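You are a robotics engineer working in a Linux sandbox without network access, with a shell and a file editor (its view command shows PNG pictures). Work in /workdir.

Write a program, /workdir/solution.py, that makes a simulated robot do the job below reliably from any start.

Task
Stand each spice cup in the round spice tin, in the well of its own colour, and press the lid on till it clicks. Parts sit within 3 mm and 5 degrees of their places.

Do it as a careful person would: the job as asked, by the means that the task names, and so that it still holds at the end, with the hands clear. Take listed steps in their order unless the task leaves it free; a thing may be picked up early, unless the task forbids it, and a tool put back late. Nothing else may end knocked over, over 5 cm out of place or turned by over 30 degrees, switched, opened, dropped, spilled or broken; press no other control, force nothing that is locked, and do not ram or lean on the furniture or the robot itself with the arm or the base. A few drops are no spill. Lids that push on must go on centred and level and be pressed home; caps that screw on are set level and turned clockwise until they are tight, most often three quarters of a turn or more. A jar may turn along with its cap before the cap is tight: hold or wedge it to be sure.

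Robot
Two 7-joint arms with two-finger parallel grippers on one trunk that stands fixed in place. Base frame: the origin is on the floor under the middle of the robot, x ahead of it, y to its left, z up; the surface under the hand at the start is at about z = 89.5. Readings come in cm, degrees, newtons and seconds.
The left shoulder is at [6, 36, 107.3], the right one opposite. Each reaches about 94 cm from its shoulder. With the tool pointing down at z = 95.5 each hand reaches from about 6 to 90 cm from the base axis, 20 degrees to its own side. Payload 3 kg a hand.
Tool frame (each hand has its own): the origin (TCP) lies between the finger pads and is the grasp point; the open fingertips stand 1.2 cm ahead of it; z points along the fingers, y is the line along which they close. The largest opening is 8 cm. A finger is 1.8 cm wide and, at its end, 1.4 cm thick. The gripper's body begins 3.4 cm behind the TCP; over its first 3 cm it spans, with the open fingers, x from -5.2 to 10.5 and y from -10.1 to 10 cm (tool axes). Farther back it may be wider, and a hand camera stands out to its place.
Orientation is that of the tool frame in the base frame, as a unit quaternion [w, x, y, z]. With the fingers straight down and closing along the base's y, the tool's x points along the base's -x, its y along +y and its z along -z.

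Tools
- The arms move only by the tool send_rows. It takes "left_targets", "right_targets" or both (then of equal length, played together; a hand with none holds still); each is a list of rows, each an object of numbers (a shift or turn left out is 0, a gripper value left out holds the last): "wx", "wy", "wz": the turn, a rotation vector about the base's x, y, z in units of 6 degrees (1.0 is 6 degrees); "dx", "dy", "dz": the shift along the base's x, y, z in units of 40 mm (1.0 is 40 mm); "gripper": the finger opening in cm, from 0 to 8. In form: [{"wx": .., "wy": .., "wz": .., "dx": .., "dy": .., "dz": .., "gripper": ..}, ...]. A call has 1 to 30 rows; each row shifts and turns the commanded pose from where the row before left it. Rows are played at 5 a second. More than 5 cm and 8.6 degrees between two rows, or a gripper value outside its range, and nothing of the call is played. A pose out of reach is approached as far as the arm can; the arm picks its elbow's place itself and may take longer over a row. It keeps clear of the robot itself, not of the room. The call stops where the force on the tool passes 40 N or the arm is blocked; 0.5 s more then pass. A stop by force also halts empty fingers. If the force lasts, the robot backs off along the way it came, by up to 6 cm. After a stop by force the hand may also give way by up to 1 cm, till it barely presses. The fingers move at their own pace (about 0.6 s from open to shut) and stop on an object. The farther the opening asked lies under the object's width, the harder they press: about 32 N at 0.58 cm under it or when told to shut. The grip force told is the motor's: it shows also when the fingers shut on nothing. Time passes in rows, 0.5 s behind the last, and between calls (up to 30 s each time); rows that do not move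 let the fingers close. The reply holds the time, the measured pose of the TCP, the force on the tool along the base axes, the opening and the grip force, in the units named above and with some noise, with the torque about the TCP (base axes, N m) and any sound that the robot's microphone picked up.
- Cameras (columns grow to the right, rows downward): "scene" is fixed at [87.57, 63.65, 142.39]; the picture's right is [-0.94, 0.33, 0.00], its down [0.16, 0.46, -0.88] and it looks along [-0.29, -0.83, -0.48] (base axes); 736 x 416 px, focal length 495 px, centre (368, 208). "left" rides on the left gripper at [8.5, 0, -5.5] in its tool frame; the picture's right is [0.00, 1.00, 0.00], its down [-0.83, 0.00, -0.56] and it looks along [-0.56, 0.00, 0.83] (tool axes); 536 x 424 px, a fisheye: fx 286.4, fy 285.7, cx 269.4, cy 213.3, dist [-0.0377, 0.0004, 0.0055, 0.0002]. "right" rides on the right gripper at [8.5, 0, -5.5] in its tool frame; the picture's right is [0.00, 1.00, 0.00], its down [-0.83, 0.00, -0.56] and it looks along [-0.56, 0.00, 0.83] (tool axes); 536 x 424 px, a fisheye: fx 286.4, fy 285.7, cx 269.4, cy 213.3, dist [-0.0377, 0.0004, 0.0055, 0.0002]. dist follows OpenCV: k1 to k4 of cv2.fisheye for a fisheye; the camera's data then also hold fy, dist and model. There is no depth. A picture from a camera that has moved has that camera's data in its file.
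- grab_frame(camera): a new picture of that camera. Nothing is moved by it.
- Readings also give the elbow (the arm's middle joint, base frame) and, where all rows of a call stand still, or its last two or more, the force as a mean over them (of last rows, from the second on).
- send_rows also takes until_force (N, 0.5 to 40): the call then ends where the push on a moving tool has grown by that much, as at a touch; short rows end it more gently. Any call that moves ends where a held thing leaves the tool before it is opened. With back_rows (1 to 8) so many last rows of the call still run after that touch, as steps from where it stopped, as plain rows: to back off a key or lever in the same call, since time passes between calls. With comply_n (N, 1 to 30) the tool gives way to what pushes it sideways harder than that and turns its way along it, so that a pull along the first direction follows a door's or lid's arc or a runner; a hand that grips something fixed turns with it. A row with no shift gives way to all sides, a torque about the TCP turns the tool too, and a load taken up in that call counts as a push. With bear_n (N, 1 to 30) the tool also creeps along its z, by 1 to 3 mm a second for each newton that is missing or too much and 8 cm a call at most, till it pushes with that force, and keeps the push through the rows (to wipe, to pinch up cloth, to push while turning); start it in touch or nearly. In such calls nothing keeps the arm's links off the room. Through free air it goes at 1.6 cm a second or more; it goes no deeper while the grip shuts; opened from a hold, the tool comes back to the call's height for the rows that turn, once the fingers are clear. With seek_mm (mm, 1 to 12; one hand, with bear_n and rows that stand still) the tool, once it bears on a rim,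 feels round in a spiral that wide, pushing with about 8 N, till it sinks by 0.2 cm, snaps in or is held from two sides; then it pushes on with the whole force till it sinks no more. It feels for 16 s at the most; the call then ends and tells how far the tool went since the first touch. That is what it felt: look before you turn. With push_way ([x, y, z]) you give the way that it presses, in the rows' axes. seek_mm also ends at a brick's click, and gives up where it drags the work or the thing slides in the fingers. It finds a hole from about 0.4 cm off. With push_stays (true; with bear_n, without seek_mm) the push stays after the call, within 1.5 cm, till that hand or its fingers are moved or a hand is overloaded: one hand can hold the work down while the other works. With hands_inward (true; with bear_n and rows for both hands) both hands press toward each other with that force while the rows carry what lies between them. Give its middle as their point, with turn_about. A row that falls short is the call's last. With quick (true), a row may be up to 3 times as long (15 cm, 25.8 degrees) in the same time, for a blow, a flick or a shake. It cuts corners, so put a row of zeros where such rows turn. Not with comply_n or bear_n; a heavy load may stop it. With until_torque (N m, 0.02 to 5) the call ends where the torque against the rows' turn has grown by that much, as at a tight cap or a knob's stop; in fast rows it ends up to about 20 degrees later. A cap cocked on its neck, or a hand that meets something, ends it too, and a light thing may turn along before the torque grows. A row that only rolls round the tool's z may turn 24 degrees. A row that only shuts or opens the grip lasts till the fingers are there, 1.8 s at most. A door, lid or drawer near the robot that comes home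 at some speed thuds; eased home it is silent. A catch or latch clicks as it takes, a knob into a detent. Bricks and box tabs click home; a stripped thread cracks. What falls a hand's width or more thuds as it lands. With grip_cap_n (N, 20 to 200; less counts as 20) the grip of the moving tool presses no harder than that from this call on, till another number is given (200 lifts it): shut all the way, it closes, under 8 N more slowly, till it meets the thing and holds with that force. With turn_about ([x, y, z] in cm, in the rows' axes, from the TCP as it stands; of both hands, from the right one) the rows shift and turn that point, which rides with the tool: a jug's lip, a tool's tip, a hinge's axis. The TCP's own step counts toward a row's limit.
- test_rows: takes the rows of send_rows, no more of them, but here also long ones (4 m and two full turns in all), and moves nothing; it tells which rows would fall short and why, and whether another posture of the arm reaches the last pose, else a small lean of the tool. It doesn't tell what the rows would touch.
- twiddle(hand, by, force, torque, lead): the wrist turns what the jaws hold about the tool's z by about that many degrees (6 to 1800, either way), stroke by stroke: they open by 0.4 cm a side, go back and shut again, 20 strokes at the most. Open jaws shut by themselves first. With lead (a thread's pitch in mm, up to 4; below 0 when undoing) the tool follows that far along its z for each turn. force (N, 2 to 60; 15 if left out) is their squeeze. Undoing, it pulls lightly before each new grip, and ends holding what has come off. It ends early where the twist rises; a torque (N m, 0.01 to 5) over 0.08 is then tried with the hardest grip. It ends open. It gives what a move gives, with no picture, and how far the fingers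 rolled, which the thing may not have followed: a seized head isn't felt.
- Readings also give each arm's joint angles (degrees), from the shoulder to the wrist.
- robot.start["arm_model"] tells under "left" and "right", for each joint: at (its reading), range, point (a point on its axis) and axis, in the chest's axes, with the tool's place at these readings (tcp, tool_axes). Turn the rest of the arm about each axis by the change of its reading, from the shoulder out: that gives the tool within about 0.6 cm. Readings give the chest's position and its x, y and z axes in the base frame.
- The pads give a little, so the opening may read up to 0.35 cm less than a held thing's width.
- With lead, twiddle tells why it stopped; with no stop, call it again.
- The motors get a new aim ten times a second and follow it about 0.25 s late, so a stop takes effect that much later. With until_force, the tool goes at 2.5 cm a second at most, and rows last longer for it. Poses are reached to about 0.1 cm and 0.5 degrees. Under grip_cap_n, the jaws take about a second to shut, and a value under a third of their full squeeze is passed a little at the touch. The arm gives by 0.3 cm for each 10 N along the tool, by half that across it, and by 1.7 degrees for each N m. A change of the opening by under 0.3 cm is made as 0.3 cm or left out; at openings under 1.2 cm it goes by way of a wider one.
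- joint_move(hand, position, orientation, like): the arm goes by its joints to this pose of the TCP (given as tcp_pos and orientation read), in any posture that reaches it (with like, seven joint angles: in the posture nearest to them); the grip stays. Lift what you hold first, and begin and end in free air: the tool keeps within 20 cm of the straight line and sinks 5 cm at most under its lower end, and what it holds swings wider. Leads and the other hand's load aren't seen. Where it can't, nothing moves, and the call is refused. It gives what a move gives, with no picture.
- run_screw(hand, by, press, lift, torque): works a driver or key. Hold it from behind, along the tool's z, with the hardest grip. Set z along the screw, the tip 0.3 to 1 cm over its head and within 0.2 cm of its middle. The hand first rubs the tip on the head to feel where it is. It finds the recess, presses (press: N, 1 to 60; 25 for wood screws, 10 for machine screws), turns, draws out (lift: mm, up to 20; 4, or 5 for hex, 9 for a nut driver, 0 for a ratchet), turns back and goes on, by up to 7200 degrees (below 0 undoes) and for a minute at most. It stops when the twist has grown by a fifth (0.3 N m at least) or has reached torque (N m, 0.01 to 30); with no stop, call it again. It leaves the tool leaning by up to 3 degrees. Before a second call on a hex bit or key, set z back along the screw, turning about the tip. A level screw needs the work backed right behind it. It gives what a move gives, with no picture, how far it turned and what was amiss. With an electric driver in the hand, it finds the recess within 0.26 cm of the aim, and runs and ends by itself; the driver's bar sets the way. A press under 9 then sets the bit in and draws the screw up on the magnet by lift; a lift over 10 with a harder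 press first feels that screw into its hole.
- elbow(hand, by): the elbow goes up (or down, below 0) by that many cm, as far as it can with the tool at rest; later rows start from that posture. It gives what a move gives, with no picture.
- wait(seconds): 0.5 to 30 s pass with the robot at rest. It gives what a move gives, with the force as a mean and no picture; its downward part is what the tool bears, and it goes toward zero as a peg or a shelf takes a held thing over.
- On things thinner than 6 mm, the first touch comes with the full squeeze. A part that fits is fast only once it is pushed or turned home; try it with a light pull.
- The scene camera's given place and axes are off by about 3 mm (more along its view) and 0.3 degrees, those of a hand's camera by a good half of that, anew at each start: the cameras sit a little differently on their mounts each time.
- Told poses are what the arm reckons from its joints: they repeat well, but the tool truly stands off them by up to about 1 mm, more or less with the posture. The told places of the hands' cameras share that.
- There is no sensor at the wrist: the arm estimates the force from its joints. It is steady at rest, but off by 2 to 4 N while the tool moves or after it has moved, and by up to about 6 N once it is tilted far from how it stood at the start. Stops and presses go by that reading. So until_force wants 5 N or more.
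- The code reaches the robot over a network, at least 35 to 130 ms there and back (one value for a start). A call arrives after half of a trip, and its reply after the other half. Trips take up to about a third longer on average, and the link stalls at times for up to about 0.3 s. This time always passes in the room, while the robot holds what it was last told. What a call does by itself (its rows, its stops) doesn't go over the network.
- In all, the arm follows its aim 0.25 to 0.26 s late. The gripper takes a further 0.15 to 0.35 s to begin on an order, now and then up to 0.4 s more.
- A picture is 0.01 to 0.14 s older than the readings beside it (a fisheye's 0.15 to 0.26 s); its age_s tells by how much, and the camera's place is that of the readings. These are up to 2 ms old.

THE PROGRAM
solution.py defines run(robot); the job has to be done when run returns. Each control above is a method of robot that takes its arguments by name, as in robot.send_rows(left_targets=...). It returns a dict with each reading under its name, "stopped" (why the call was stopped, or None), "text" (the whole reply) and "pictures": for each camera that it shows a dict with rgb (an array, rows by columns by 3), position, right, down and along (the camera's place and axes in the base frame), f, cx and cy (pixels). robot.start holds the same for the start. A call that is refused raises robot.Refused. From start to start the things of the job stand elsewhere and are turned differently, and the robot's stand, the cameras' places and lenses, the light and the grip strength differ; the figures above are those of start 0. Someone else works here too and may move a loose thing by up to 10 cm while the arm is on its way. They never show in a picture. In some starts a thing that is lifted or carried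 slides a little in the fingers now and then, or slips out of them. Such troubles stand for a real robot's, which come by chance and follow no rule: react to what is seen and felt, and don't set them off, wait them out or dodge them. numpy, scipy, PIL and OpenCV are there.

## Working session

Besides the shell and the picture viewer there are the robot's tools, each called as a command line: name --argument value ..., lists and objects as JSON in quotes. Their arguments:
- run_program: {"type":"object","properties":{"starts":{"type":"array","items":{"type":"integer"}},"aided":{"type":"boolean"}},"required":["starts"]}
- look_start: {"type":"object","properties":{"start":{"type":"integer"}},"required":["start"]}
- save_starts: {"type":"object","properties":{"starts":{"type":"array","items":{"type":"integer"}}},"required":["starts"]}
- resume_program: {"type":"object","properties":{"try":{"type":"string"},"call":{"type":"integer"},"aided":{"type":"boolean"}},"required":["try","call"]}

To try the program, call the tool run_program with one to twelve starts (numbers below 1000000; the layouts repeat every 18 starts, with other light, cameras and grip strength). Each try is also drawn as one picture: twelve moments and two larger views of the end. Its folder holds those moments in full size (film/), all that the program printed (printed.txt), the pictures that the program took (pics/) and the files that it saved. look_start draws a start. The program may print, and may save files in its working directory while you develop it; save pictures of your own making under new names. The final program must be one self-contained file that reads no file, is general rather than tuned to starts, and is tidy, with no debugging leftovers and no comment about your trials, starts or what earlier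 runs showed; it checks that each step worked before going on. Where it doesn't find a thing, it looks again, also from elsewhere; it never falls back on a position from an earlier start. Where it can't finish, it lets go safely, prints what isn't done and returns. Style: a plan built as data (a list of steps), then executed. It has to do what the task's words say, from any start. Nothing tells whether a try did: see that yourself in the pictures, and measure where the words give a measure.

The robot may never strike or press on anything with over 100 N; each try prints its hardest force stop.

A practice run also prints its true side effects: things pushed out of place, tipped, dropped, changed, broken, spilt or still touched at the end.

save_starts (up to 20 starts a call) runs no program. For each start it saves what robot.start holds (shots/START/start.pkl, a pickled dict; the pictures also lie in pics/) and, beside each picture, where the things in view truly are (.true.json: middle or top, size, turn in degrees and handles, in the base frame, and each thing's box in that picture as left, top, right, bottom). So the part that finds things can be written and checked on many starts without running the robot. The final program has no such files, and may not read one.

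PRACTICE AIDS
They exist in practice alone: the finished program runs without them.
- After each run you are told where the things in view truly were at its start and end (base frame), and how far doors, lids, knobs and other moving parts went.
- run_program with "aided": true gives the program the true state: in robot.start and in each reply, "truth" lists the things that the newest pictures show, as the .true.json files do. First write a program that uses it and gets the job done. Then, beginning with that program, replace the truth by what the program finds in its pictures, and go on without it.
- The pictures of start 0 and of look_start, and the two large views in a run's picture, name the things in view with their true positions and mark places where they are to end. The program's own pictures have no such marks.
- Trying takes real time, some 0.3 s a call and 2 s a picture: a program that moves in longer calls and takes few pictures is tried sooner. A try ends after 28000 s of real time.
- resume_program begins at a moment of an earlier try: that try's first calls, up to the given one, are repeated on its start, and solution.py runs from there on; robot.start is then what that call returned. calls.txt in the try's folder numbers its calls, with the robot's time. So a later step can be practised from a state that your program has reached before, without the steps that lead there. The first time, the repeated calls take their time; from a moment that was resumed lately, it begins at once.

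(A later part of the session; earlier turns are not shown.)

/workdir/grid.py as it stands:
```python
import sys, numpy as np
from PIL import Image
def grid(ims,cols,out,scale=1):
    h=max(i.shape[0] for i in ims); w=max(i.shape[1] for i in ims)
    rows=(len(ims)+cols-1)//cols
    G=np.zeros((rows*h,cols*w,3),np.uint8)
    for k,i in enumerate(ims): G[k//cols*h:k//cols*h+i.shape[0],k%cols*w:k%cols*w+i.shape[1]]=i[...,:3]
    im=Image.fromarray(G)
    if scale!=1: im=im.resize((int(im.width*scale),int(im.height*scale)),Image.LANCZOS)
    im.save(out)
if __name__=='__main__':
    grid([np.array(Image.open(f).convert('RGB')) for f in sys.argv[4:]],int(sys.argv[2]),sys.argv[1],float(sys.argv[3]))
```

```bash
cd /workdir && ls && cat src/a_model.py
```

```text
calib.py
colstat.py
dev.py
dump.py
geo.py
grid.py
mont.py
mont2.py
pics
probe2.py
runs
shots
solution.py
src
start0
t_find.py
view
"""Stand eight spice cups in the wells of their colours, then press the tin's lid on.

Lengths are in cm, angles in degrees and poses in the robot's base frame.
"""
from collections import namedtuple
from dataclasses import dataclass, replace
from functools import cached_property, lru_cache

import cv2
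import numpy as np
from scipy import ndimage
from scipy.optimize import linear_sum_assignment
from scipy.spatial.transform import Rotation

UP = np.array([0.0, 0.0, 1.0])
BENCH = 89.5
HANDS = ("right", "left")
SIDE = {"left": 1, "right": -1}


class Setback(Exception):
    """A step didn't go as planned and has to be tried again."""


# ---------------------------------------------------------------- geometry

def unit(v):
    return v / (np.linalg.norm(v, axis=-1, keepdims=True) + 1e-12)


def turn(rotvec):
    return Rotation.from_rotvec(rotvec, degrees=True).as_matrix()


def rotvec(matrix):
    return Rotation.from_matrix(matrix).as_rotvec(degrees=True)


def angle_between(a, b):
    return np.degrees(np.arccos(np.clip(unit(a) @ unit(b), -1, 1)))


def swing(a, b):
    """The shortest rotation that takes direction a to direction b."""
    return turn(unit(np.cross(a, b)) * angle_between(a, b))


def heading(angle):
    angle = np.radians(angle)
    return np.stack([np.cos(angle), np.sin(angle), np.zeros_like(angle)], -1)


def apart(a, b):
    """Distance as seen from above."""
    return np.linalg.norm((np.asarray(a) - b)[..., :2], axis=-1)


class Pose(namedtuple("Pose", "pos rot")):
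    def apply(self, points):
        return points @ self.rot.T + self.pos

    def local(self, points):
        return (points - self.pos) @ self.rot

    def times(self, other):
        return Pose(self.apply(other.pos), self.rot @ other.rot)

    def inverse(self):
        return Pose(-self.pos @ self.rot, self.rot.T)

    def raised(self, height):
        return Pose(self.pos + height * UP, self.rot)


def freedom(shift, tilt=(0, 0, 0), frame=np.eye(3)):
    """How far a thing may be off, along and about a frame's axes: columns of (shift, turn)."""
    basis = np.zeros((6, 6))
    basis[:3, :3] = frame * shift
    basis[3:, 3:] = frame * np.radians(tilt)
    return basis


# ---------------------------------------------------------------- the parts

BLANK, OUTLINE, CREASE, HUE_CREASE = range(4)      # how a corner of a profile shows in pictures


class Lathe:
    """A solid of revolution. Its profile runs from the axis at the foot to the axis at the top."""
    CELL, PAD = 0.04, 3.0

    def __init__(self, profile, patches=(), knob_width=0.0, grip_height=0.0):
        self.profile = np.array([corner[:2] for corner in profile], float)
        self.marks = [corner[2] for corner in profile]
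        self.radius, self.height = self.profile.max(0)
        self.knob_width, self.grip_height = knob_width, grip_height
        along = unit(np.diff(self.profile, axis=0))
        self.normals = np.c_[along[:, 1], -along[:, 0]]
        # Painted spots: r, z, the normal's r and z, weight, whether black, and the angle round the axis.
        self.patches = np.array([(*patch, angle) for patch in patches
                                 for angle in np.radians(np.arange(0, 360, 20))])
        self.hull = cv2.convexHull(self.profile.astype(np.float32))[:, 0]

    @cached_property
    def _distances(self):
        r, z = np.meshgrid(np.arange(0, self.radius + self.PAD, self.CELL),
                           np.arange(-self.PAD, self.height + self.PAD, self.CELL), indexing="ij")
        section = np.vstack([self.profile, self.profile[::-1] * [-1, 1]]).astype(np.float32)
        return -np.vectorize(lambda a, b: cv2.pointPolygonTest(section, (a, b), True))(r, z)

    def distance(self, points):
        """Signed distance of points, given in the solid's frame, from its surface."""
        cell = np.stack([np.hypot(points[..., 0], points[..., 1]), points[..., 2] + self.PAD], -1) / self.CELL
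        near = np.clip(np.rint(cell), 0, np.array(self._distances.shape) - 1).astype(int)
        beyond = np.maximum(np.linalg.norm(cell - near, axis=-1) - 1, 0) * self.CELL
        return self._distances[near[..., 0], near[..., 1]] + beyond

    def edges(self, eye):
        """The edges that may show from an eye: points, tangents, and how much brightness counts."""
        eye_r, eye_angle = np.hypot(*eye[:2]) + 1e-9, np.degrees(np.arctan2(eye[1], eye[0]))
        parts = []
        for i, ((r, z), mark) in enumerate(zip(self.profile, self.marks)):
            if mark == BLANK:
                continue
            angles = np.linspace(0, 360, int(16 + 16 * r), endpoint=False)
            facing = [n_r * (eye_r * np.cos(np.radians(angles)) - r) + n_z * (eye[2] - z) > 0
                      for n_r, n_z in self.normals[i - 1:i + 1]]
            shown = facing[0] != facing[1] if mark == OUTLINE else facing[0] | facing[1]
            parts.append(arc(z * UP, r, eye_angle + angles[shown], 0.1 if mark == HUE_CREASE else 1.0))
            n_r, n_z = self.normals[i]
            if self.marks[i + 1] != BLANK and n_r > 0.9:
                cosine = (r - n_z * (eye[2] - z) / n_r) / eye_r
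                heights = np.arange(z + 0.15, self.profile[i + 1, 1] - 0.1, 0.3)
                for side in (-1, 1) if abs(cosine) < 0.95 else ():
                    line = r * heading(eye_angle + side * np.degrees(np.arccos(cosine))) + heights[:, None] * UP
                    parts.append((line, np.tile(UP, (len(line), 1)), np.ones(len(line))))
        return join(parts)


def arc(centre, radius, angles, brightness=1.0):
    return centre + radius * heading(angles), heading(angles + 90), np.full(len(angles), brightness)


def join(parts):
    return tuple(np.concatenate(column) for column in zip(*parts))


def cup_shape(r):
    return Lathe([(0, 0, BLANK), (r - 0.3, 0, OUTLINE), (r, 0.26, OUTLINE), (r, 3.12, OUTLINE),
                  (r - 0.34, 3.12, CREASE), (r - 0.34, 2.4, BLANK), (0.45, 2.4, BLANK), (0.45, 3.85, BLANK),
                  (0.75, 4.0, OUTLINE), (0.75, 4.75, OUTLINE), (0.6, 4.9, OUTLINE), (0, 4.9, BLANK)],
                 patches=[(r, 0.7, 1, 0, 1, 0), (r, 1.6, 1, 0, 1, 0), (r, 2.5, 1, 0, 1, 0),
                          (r - 0.17, 3.12, 0, 1, 0.8, 0), (0.75, 4.4, 1, 0, 0.4, 0), (0.35, 4.9, 0, 1, 0.3, 0),
                          (r - 0.6, 0, 0, -1, 1, 0), (r / 3, 0, 0, -1, 0.5, 0)],
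                 knob_width=1.38, grip_height=4.55)


LID_SHAPE = Lathe([(0, 1.2, BLANK), (8.85, 1.2, BLANK), (8.85, 0, BLANK), (9.12, 0, BLANK),
                   (9.1, 1.44, HUE_CREASE), (0.9, 1.5, BLANK), (0.9, 2.3, BLANK), (1.38, 2.48, OUTLINE),
                   (1.38, 3.75, OUTLINE), (1.15, 4.0, OUTLINE), (0, 4.0, BLANK)],
                  patches=[(8.5, 1.5, 0, 1, 1, 0), (6.5, 1.5, 0, 1, 0.5, 0), (4.0, 1.5, 0, 1, 0.3, 0),
                           (1.38, 3.0, 1, 0, 1, 1), (0.7, 4.0, 0, 1, 0.7, 1)],
                  knob_width=2.76, grip_height=3.3)
TIN_SHAPE = Lathe([(0, 0, BLANK), (8.75, 0, BLANK), (8.75, 5.6, HUE_CREASE), (8.43, 5.6, OUTLINE),
                   (8.43, 0.35, BLANK), (0, 0.35, BLANK)])
WELL_RING, WELL_FLOOR, WELL_TOP, WELL_PLAY = 5.85, 0.4, 1.3, 0.07
LID_SEAT = 4.4                                     # height of the closed lid's lower edge

CENTRE_CUP = "orange"
RING_CUPS = ("yellow", "red", "green", "blue", "purple", "black", "white")
CUPS = RING_CUPS + (CENTRE_CUP,)
SHAPES = {**dict.fromkeys(RING_CUPS, cup_shape(2.33)), CENTRE_CUP: cup_shape(2.88),
          "lid": LID_SHAPE, "tin": TIN_SHAPE}


@dataclass
class Thing:
    """A cup (named by its colour) or the lid, with the pose of the middle of its foot."""
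    name: str
    pose: Pose

    @property
    def shape(self):
        return SHAPES[self.name]

    @property
    def pos(self):
        return self.pose.pos

    @property
    def axis(self):
        return self.pose.rot[:, 2]

    @property
    def tilt(self):
        return angle_between(self.axis, UP)

    @property
    def middle(self):
        return self.pos + self.axis * self.shape.height / 2

    @property
    def knob(self):
        return self.pos + self.axis * self.shape.grip_height

    def at(self, pose):
        return replace(self, pose=pose)

    def nudged(self, motion):
        """Shifted, and turned about its middle."""
        rot = turn(np.degrees(motion[3:]))
        return self.at(Pose(self.middle + motion[:3] + rot @ (self.pos - self.middle), rot @ self.pose.rot))

    def distance(self, points):
        return self.shape.distance(self.pose.local(points))

    def hides(self, points, eye):
        rays = unit(eye - points)
        size = np.hypot(self.shape.radius, self.shape.height / 2)
        nearest = ((self.middle - points) * rays).sum(1)
        close = np.linalg.norm(points + nearest[:, None] * rays - self.middle, axis=1) < size
        steps = np.maximum(nearest[close, None] + np.arange(-size, size, 0.15), 0)
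        hidden = np.zeros(len(points), bool)
        hidden[close] = (self.distance(points[close, None] + steps[..., None] * rays[close, None]) < -0.05).any(1)
        return hidden

    def local_edges(self, eye):
        return self.shape.edges(eye)

    def edges(self, eye):
        points, tangents, brightness = self.local_edges(self.pose.local(eye))
        return self.pose.apply(points), tangents @ self.pose.rot.T, brightness


@dataclass
class Tin(Thing):
    ring: tuple = ()                               # the wells' colours, counter-clockwise from the tin's x

    def well(self, colour):
        if colour == CENTRE_CUP:
            return WELL_FLOOR * UP
        return WELL_RING * heading(self.ring.index(colour) * 360 / len(self.ring)) + WELL_FLOOR * UP

    def seat(self, name):
        """Where a cup's or the lid's foot belongs."""
        return self.pose.apply(LID_SEAT * UP if name == "lid" else self.well(name))

    def local_edges(self, eye):
        parts = [self.shape.edges(eye)]
        for colour in CUPS:
            floor, radius = self.well(colour), SHAPES[colour].radius + WELL_PLAY
            towards = np.degrees(np.arctan2(*(eye - floor)[1::-1]))
            parts.append(arc(floor + (WELL_TOP - WELL_FLOOR) * UP, radius, towards + np.arange(-75, 76, 10)))
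            parts.append(arc(floor, radius - 0.02, towards + np.arange(105, 256, 10)))
        return join(parts)


def standing(name, pos):
    return Thing(name, Pose(np.array(pos, float), np.eye(3)))


# ---------------------------------------------------------------- the hand

def box_surface(low, high, spacing):
    axes = [np.linspace(a, b, int(np.ceil((b - a) / spacing)) + 1) for a, b in zip(low, high)]
    grid = np.stack(np.meshgrid(*axes), -1).reshape(-1, 3)
    return grid[(np.isclose(grid, low) | np.isclose(grid, high)).any(1)]


CAMERA = Pose(np.array([8.5, 0, -5.5]), np.array([[0, -0.83, -0.56], [1, 0, 0], [0, -0.56, 0.83]]))
PALM = box_surface((-2.3, -10.1, -7), (2.3, 10.1, -3.4), 0.9)
BODY = np.vstack([PALM,
                  box_surface((-3.2, -10.4, -11), (3.2, 10.4, -7), 1.6),
                  box_surface((-5.2, -1.8, -8), (-2.3, 1.8, -4.2), 0.9),
                  box_surface((-4.6, -4.6, -22), (4.6, 9, -11), 2.3),
                  CAMERA.apply(box_surface((-1.7, -1.7, -2.4), (1.7, 1.7, 0.3), 0.9))])
FINGER = np.vstack([box_surface((-0.9, 0, -0.9), (0.9, 1.4, 1.2), 0.35),
                    box_surface((-1.0, 0.6, -2.0), (1.0, 2.1, -0.9), 0.4),
                    box_surface((-1.1, 0.6, -3.4), (1.1, 2.7, -2.0), 0.4)])


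def fingers(width):
    one = FINGER + [0, width / 2, 0]
    return np.vstack([one, one * [1, -1, 1]])
```

```bash
cd /workdir && cat src/b_vision.py && cat dev.py && cat t_find.py
```

```text
# ---------------------------------------------------------------- pictures

BENCH_RGB = np.array([140, 120, 60]) / 255
# Soft ranges (0 below the first value, 1 between the middle two) of hue, saturation and value,
# in a picture that is balanced so that the bench has BENCH_RGB.
ANY = (-2, -1, 999, 1000)
COLOURS = {
    "red": ((-22, -12, 20, 26), (0.5, 0.7, 2, 3), (0.08, 0.16, 2, 3)),
    "orange": ((17, 23, 36, 41), (0.72, 0.86, 2, 3), (0.18, 0.28, 2, 3)),
    "yellow": ((36, 42, 56, 64), (0.8, 0.9, 2, 3), (0.22, 0.32, 2, 3)),
    "green": ((58, 72, 160, 175), (0.35, 0.55, 2, 3), (0.06, 0.13, 2, 3)),
    "blue": ((180, 195, 240, 252), (0.2, 0.4, 2, 3), (0.08, 0.16, 2, 3)),
    "purple": ((240, 254, 325, 335), (0.2, 0.4, 2, 3), (0.07, 0.14, 2, 3)),
    "white": (ANY, (-2, -1, 0.27, 0.42), (0.2, 0.32, 2, 3)),
    "black": (ANY, ANY, (-2, -1, 0.19, 0.28)),
    "bench": ((32, 38, 56, 64), (0.26, 0.36, 0.86, 0.94), (0.17, 0.25, 2, 3)),
}


def to_hsv(rgb):
    hsv = cv2.cvtColor(rgb.astype(np.float32), cv2.COLOR_RGB2HSV)
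    hsv[..., 0] = (hsv[..., 0] + 25) % 360 - 25
    return hsv


def sample(image, uv):
    """Bilinear lookup at pixel positions of any shape; zero outside the picture."""
    flat = uv.reshape(-1, 2).astype(np.float32)
    block = np.pad(flat, ((0, 256 - len(flat) % 256), (0, 0))).reshape(-1, 256, 2)
    values = cv2.remap(image, block, None, cv2.INTER_LINEAR).reshape(-1, *image.shape[2:])
    return values[:len(flat)].reshape(uv.shape[:-1] + image.shape[2:])


class View:
    """A picture with its camera; for a hand's camera, also the tool's pose and the opening."""

    def __init__(self, picture, tool=None, width=0.0):
        self.picture, self.tool = picture, tool
        self.eye = np.array(picture["position"], float)
        self.axes = np.array([picture["right"], picture["down"], picture["along"]], float)
        self.clear = self._clear_pixels(width)
        self.rgb = self._balanced(cv2.GaussianBlur(picture["rgb"].astype(np.float32) / 255, (0, 0), 0.7))
        self.hsv = to_hsv(self.rgb)
        self._colours = {}

    def _clear_pixels(self, width):
        """1 where the room shows: not the frame's border, the lens's dark corners or the own hand."""
        clear = np.zeros(self.picture["rgb"].shape[:2], np.float32)
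        clear[4:-4, 4:-4] = 1
        if self.tool is not None:
            rows, columns = np.indices(clear.shape)
            clear[np.hypot(columns - self.picture["cx"], rows - self.picture["cy"]) > self.picture["f"]] = 0
            for points, size in ((fingers(width), 0.22), (PALM, 0.65)):
                points = self.tool.apply(points)
                radii = size * self.picture["f"] / np.linalg.norm(points - self.eye, axis=1)
                for (u, v), radius in zip(self.project(points), radii):
                    cv2.circle(clear, (round(u), round(v)), round(radius), 0, -1)
        return clear

    def _balanced(self, rgb):
        hue, saturation, value = np.moveaxis(to_hsv(rgb), -1, 0)
        bench = (abs(hue - 49) < 17) & (abs(saturation - 0.55) < 0.27) & (value > 0.2) & (self.clear > 0)
        return rgb * (BENCH_RGB / np.median(rgb[bench], axis=0)).astype(np.float32) if bench.any() else rgb

    def project(self, points):
        x, y, z = np.moveaxis((points - self.eye) @ self.axes.T, -1, 0)
        camera = self.picture
        if camera.get("model") == "fisheye":
            r = np.hypot(x, y) + 1e-9
            theta = np.arctan2(r, z)
            scale = theta * np.polyval([*camera["dist"][::-1], 1], np.minimum(theta, 1.5) ** 2) / r
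        else:
            scale = 1 / np.maximum(z, 1e-3)
        return np.stack([camera["cx"] + camera["f"] * x * scale,
                         camera["cy"] + camera.get("fy", camera["f"]) * y * scale], -1)

    def colour(self, name):
        """How well each pixel has this colour, from 0 to 1."""
        if name not in self._colours:
            match = np.prod([np.interp(self.hsv[..., i], limits, (0, 1, 1, 0))
                             for i, limits in enumerate(COLOURS[name])], axis=0)
            if name == "black":
                match *= 1 - np.max([self.colour(other) for other in ("red", "green", "blue", "purple")], axis=0)
            self._colours[name] = match.astype(np.float32)
        return self._colours[name]

    def sees(self, points, things=()):
        seen = sample(self.clear, self.project(points)) > 0.9
        for thing in things:
            seen[seen] = ~thing.hides(points[seen], self.eye)
        return seen

    def nearest_edges(self, uv, normals, span, brightness):
        """Offset along each normal to the strongest edge within span pixels, and a weight for it."""
        steps = np.arange(-span - 1, span + 1.01, 0.5)
        line = uv[:, None] + normals[:, None] * steps[:, None]
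        across = normals[:, None, ::-1] * [1, -1]
        rgb = sum(sample(self.rgb, line + k * across) for k in (-1.2, 0, 1.2)) / 3
        red, green, blue = np.moveaxis(rgb[:, 2:] - rgb[:, :-2], -1, 0)
        strength = np.sqrt((brightness[:, None] * (red + green + blue) / 3) ** 2
                           + (red - green) ** 2 / 2 + ((red + green) / 2 - blue) ** 2 / 2)
        before, here, after = strength[:, :-2], strength[:, 1:-1], strength[:, 2:]
        peaks = here * ((here >= before) & (here >= after)) * np.exp(-0.5 * (steps[2:-2] / span) ** 2)
        best = np.arange(len(uv)), peaks.argmax(1)
        bend = np.minimum(before[best] - 2 * here[best] + after[best], -1e-9)
        offsets = steps[2:-2][best[1]] + np.clip(0.25 * (before[best] - after[best]) / bend, -0.3, 0.3)
        return offsets, np.interp(peaks[best], (0.008, 0.03), (0, 1))


# ---------------------------------------------------------------- fitting and finding

def fit_edges(thing, views, basis, others=(), spans=(4, 3, 2, 1.5)):
    """Lay a thing's edges on those in the pictures. Returns it and the share of edges that agree."""
    start, state, support = thing, np.zeros(6), 0.0
    for span in spans:
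        rows = []
        for view in views:
            points, tangents, brightness = thing.edges(view.eye)
            seen = view.sees(points, [thing, *others])
            points, tangents, brightness = points[seen], tangents[seen], brightness[seen]
            uv = view.project(points)
            normals = unit(view.project(points + 0.01 * tangents) - uv)[:, ::-1] * [1, -1]
            slope = np.stack([((view.project(points + step) - uv) * normals).sum(1) * 100
                              for step in np.eye(3) / 100], 1)
            jacobian = np.hstack([slope, np.cross(points - thing.middle, slope)]) @ basis
            rows.append((jacobian, *view.nearest_edges(uv, normals, span, brightness)))
        jacobian, offsets, weights = join(rows)
        if len(offsets) < 12:
            return thing, 0.0
        step = np.zeros(6)
        for scale in (span, span / 2, span / 3, span / 3):
            trust = weights / (1 + ((offsets - jacobian @ step) / scale) ** 2)
            step = np.linalg.solve(jacobian.T * trust @ jacobian + np.eye(6), jacobian.T * trust @ offsets - state)
        state += step
        thing = start.nudged(basis @ state)
        support = np.mean(weights * (abs(offsets - jacobian @ step) < 1.2))
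    return thing, support


def colour_match(name, feet, axes, views, others=()):
    """For many poses of a cup or the lid: how well its colour fills its outline and stops there."""
    shape, colour = SHAPES[name], "white" if name == "lid" else name
    r, z, normal_r, normal_z, area, black, angle = (column[:, None] for column in shape.patches.T)
    around = heading(np.arange(0, 360, 15))
    feet, axes = feet[:, None], axes[:, None]
    total, seen = 0.0, 0.0
    for view in views:
        sight = unit(view.eye - feet - axes * shape.height / 2)
        sideways = unit(np.cross(axes, sight + 1e-6))
        radial = np.cos(angle) * np.cross(sideways, axes) + np.sin(angle) * sideways
        spots = feet + z * axes + r * radial
        facing = ((normal_r * radial + normal_z * axes) * unit(view.eye - spots)).sum(-1)
        weights = area[:, 0] * np.maximum(facing, 0)

        outward = around[:, :1] * sideways + around[:, 1:2] * np.cross(sight, sideways)
        rise = (outward * axes).sum(-1, keepdims=True)
        corner = shape.hull[(rise * shape.hull[:, 1] + np.sqrt(abs(1 - rise ** 2)) * shape.hull[:, 0]).argmax(-1)]
        band = feet + corner[..., 1:] * axes + corner[..., :1] * unit(outward - rise * axes) + 0.55 * outward

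        shown = weights * view.sees(spots.reshape(-1, 3), others).reshape(weights.shape)
        band_shown = view.sees(band.reshape(-1, 3), others).reshape(band.shape[:2])
        uv = view.project(spots)
        paint = sample(view.colour(colour), uv)
        if black.any():
            paint = np.where(black[:, 0], sample(view.colour("black"), uv), paint)
        inside = (shown * paint).sum(1) / (shown.sum(1) + 1e-6)
        outside = (band_shown * sample(view.colour(colour), view.project(band))).sum(1) / (band_shown.sum(1) + 1e-6)
        share = shown.sum(1) / weights.sum(1)
        total, seen = total + share * (inside - 0.8 * outside), seen + share
    return total / np.maximum(seen, 0.4)


def fit_colour(thing, views, basis, rounds=4, count=150):
    """Search round a pose, in ever narrower clouds of tries, for the best colour match."""
    random = np.random.default_rng(0)
    mean, spread = np.zeros(6), np.ones(6)
    for _ in range(rounds):
        tries = mean + spread * np.vstack([np.zeros(6), random.normal(size=(count, 6))])
        motions = tries @ basis.T
        axes = Rotation.from_rotvec(motions[:, 3:]).apply(thing.axis)
        feet = thing.middle + motions[:, :3] - axes * thing.shape.height / 2
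        scores = colour_match(thing.name, feet, axes, views) - 0.004 * (tries ** 2).sum(1)
        best = tries[np.argsort(-scores)[:count // 12]]
        mean, spread = best.mean(0), 0.7 * best.std(0) + 0.25 * spread
    return thing.nudged(basis @ mean)


Sighting = namedtuple("Sighting", "thing score")
NOT_SEEN = Sighting(None, 0.0)
SURE = 0.55                                        # the score from which a sighting is believed


def examine(guess, views, search, play, others):
    """Fit a cup or the lid near a guess, by colour within `search`, then by edges within `play`."""
    thing, support = fit_edges(fit_colour(guess, views, search), views, play, others)
    match = colour_match(thing.name, thing.pos[None], thing.axis[None], views, others)[0]
    return Sighting(thing, np.sqrt(max(match, 0) * support))


STEP = 0.5
GRID = np.stack(np.meshgrid(np.arange(35, 110, STEP), np.arange(-75, 65, STEP), [BENCH], indexing="ij"), -1)[:, :, 0]


@lru_cache(maxsize=32)
def grid_pixels(view, height):
    uv = view.project(GRID + height * UP)
    return uv, sample(view.clear, uv)


def ring_kernel(outer, inner=0.0):
    cells = np.arange(-round(outer / STEP), round(outer / STEP) + 1) * STEP
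    distance = np.hypot(*np.meshgrid(cells, cells))
    return ((distance <= outer) & (distance >= inner)).astype(np.float32)


def plan_view(views, colour, height, outer, inner=0.0):
    """For each place on the bench: how much of a level disc or ring at this height has the colour."""
    kernel = ring_kernel(outer, inner)
    amount = seen = 0.0
    for view in views:
        uv, clear = grid_pixels(view, height)
        amount, seen = amount + clear * sample(view.colour(colour), uv), seen + clear
    amount, seen = (cv2.filter2D(a, -1, kernel / kernel.sum()) for a in (amount, seen))
    return amount / np.maximum(seen, 0.5)


def peaks(scores, count, least):
    tops = (scores == ndimage.maximum_filter(scores, 9)) & (scores > least)
    return GRID[tops][np.argsort(-scores[tops])[:count]]


def find_standing(name, views, others):
    """Look for a cup or the lid that stands anywhere on the bench."""
    if name == "lid":
        scores = plan_view(views, "white", 1.5, 8.5) * plan_view(views, "black", 3.2, 1.0)
    else:
        scores = plan_view(views, name, 2.6, SHAPES[name].radius) - 0.7 * plan_view(views, name, 2.6, 5.0, 4.0)
    for other in others:
        if other.name in ("tin", "lid"):
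            scores[apart(GRID, other.pos) < other.shape.radius] = 0
    sightings = [examine(standing(name, spot), views, freedom((0.8, 0.8, 0)), freedom((1, 1, 0.03)), others)
                 for spot in peaks(scores, 4, 0.1)]
    return max(sightings, key=lambda sighting: sighting.score, default=NOT_SEEN)


def fit_tin(tin, views, seated, others=()):
    """Refine the tin's pose; the cups seated in it hide their wells."""
    cups = [standing(name, tin.seat(name)) for name in seated]
    return Sighting(*fit_edges(tin, views, freedom((1, 1, 0.3), (0, 0, 4)), [*cups, *others], (8, 5, 3, 2, 1.5)))


def find_tin(views, ring=(), seated=(), others=()):
    """Look for the tin by its ring of colours. Reads the wells' order if it isn't known yet."""
    maps = {name: plan_view(views, name, WELL_FLOOR + 3.1, SHAPES[name].radius, 1.7) if name in seated
            else plan_view(views, name, WELL_TOP - 0.4, 1.6) for name in CUPS}
    circle = ring_kernel(WELL_RING + 0.3, WELL_RING - 0.3).astype(np.uint8)
    scores = 2 * maps[CENTRE_CUP] + sum(cv2.dilate(maps[name], circle) for name in RING_CUPS)
    count = len(RING_CUPS)
    sightings = []
    for spot in peaks(scores, 2, 3.0):
        cells = ((spot + WELL_RING * heading(np.arange(count * 24) * 15 / count) - GRID[0, 0]) / STEP)[:, 1::-1]
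        wells = np.array([sample(maps[name], cells) for name in ring or RING_CUPS]).reshape(count, count, 24)
        options = []
        for phase in range(24):
            orders = ([np.roll(np.arange(count), shift) for shift in range(count)] if ring
                      else [linear_sum_assignment(wells[..., phase].T, maximize=True)[1]])
            options += [(wells[order, np.arange(count), phase].sum(), phase, order) for order in orders]
        match, phase, order = max(options, key=lambda option: option[0])
        yaw = phase * 15 / count + (order.argmin() * 360 / count if ring else 0)
        tin = Tin("tin", Pose(spot, turn(yaw * UP)), ring or tuple(RING_CUPS[i] for i in order))
        if match > 2.0:
            sightings.append(fit_tin(fit_tin(tin, views, seated, others).thing, views, seated, others))
    return max(sightings, key=lambda sighting: sighting.score, default=NOT_SEEN)

import glob, json, pickle, numpy as np, cv2, time
exec(''.join(open(f).read() for f in sorted(glob.glob('/workdir/src/[a-y]_*.py'))))
from grid import grid
np.set_printoptions(suppress=True,precision=2,linewidth=170)
NAMES=dict(turmeric='yellow',chilli='red',elachi='green',salt='white',jeera='blue',pepper='black',cloves='purple',masala='orange')
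def short(n): return {'spice tin':'tin','spice tin lid':'lid'}.get(n) or (NAMES.get(n.split()[0]) if n.endswith(' cup') else None)
def toolpose(st,h):
    q=st[h+'_orientation']; return Pose(np.array(st[h+'_tcp_pos']),Rotation.from_quat([*q[1:],q[0]]).as_matrix())
def mkview(pic,st,c): return View(pic) if c=='scene' else View(pic,toolpose(st,c),st[c+'_width'])
def draw(v,things,S=2,box=None,mask=True,gain=1.3):
    im=v.picture['rgb'].astype(np.float32)*gain
    if mask: im[v.clear==0]=im[v.clear==0]*.7+[50,0,50]
    x0,y0,x1,y1=box or (0,0,im.shape[1],im.shape[0])
    im=np.clip(cv2.resize(im[y0:y1,x0:x1],None,fx=S,fy=S,interpolation=cv2.INTER_CUBIC),0,255).astype(np.uint8)
    for t in things:
        P=t.edges(v.eye)[0]; P=P[v.sees(P,things)]
        for u in (v.project(P)-[x0,y0]+.5)*S-.5: cv2.circle(im,(round(u[0]),round(u[1])),1 if S>1.5 else 0,(0,255,255),-1)
    return im
from dev import *
for i in range(18):
    s=pickle.load(open(f'shots/{i}/start.pkl','rb')); t0=time.time()
    T={}
    for c in ['scene','left','right']:
        for t in json.load(open(f'shots/{i}/pics/000_{c}.true.json'))['things']: T[short(t['name'])]=t
    views=[mkview(s['pictures'][c],s,c) for c in ['left','right']]
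    tin=find_tin(views); out=[]
    if tin.thing is None: print(i,'no tin'); continue
    t=tin.thing; d=t.seat('yellow')-t.pos; k=t.ring.index('yellow')
    print(i,'tin %.2f'%tin.score,t.pos-[*T['tin']['centre'][:2],89.5],'%.1f'%((np.degrees(np.arctan2(d[1],d[0]))-90-T['tin']['yaw']+180)%360-180),''.join(n[0] for n in t.ring[k:]+t.ring[:k]),end=' ')
    oth=[t]
    for n in ('lid',)+CUPS:
        f=find_standing(n,views,oth)
        print(n[:3],'%.2f/%.1f'%(f.score,apart(f.thing.pos[:2],T[n]['centre'][:2])) if f.thing else None,end=' ')
        if n=='lid' and f.thing: oth.append(f.thing)
    print('%.1fs'%(time.time()-t0))
```

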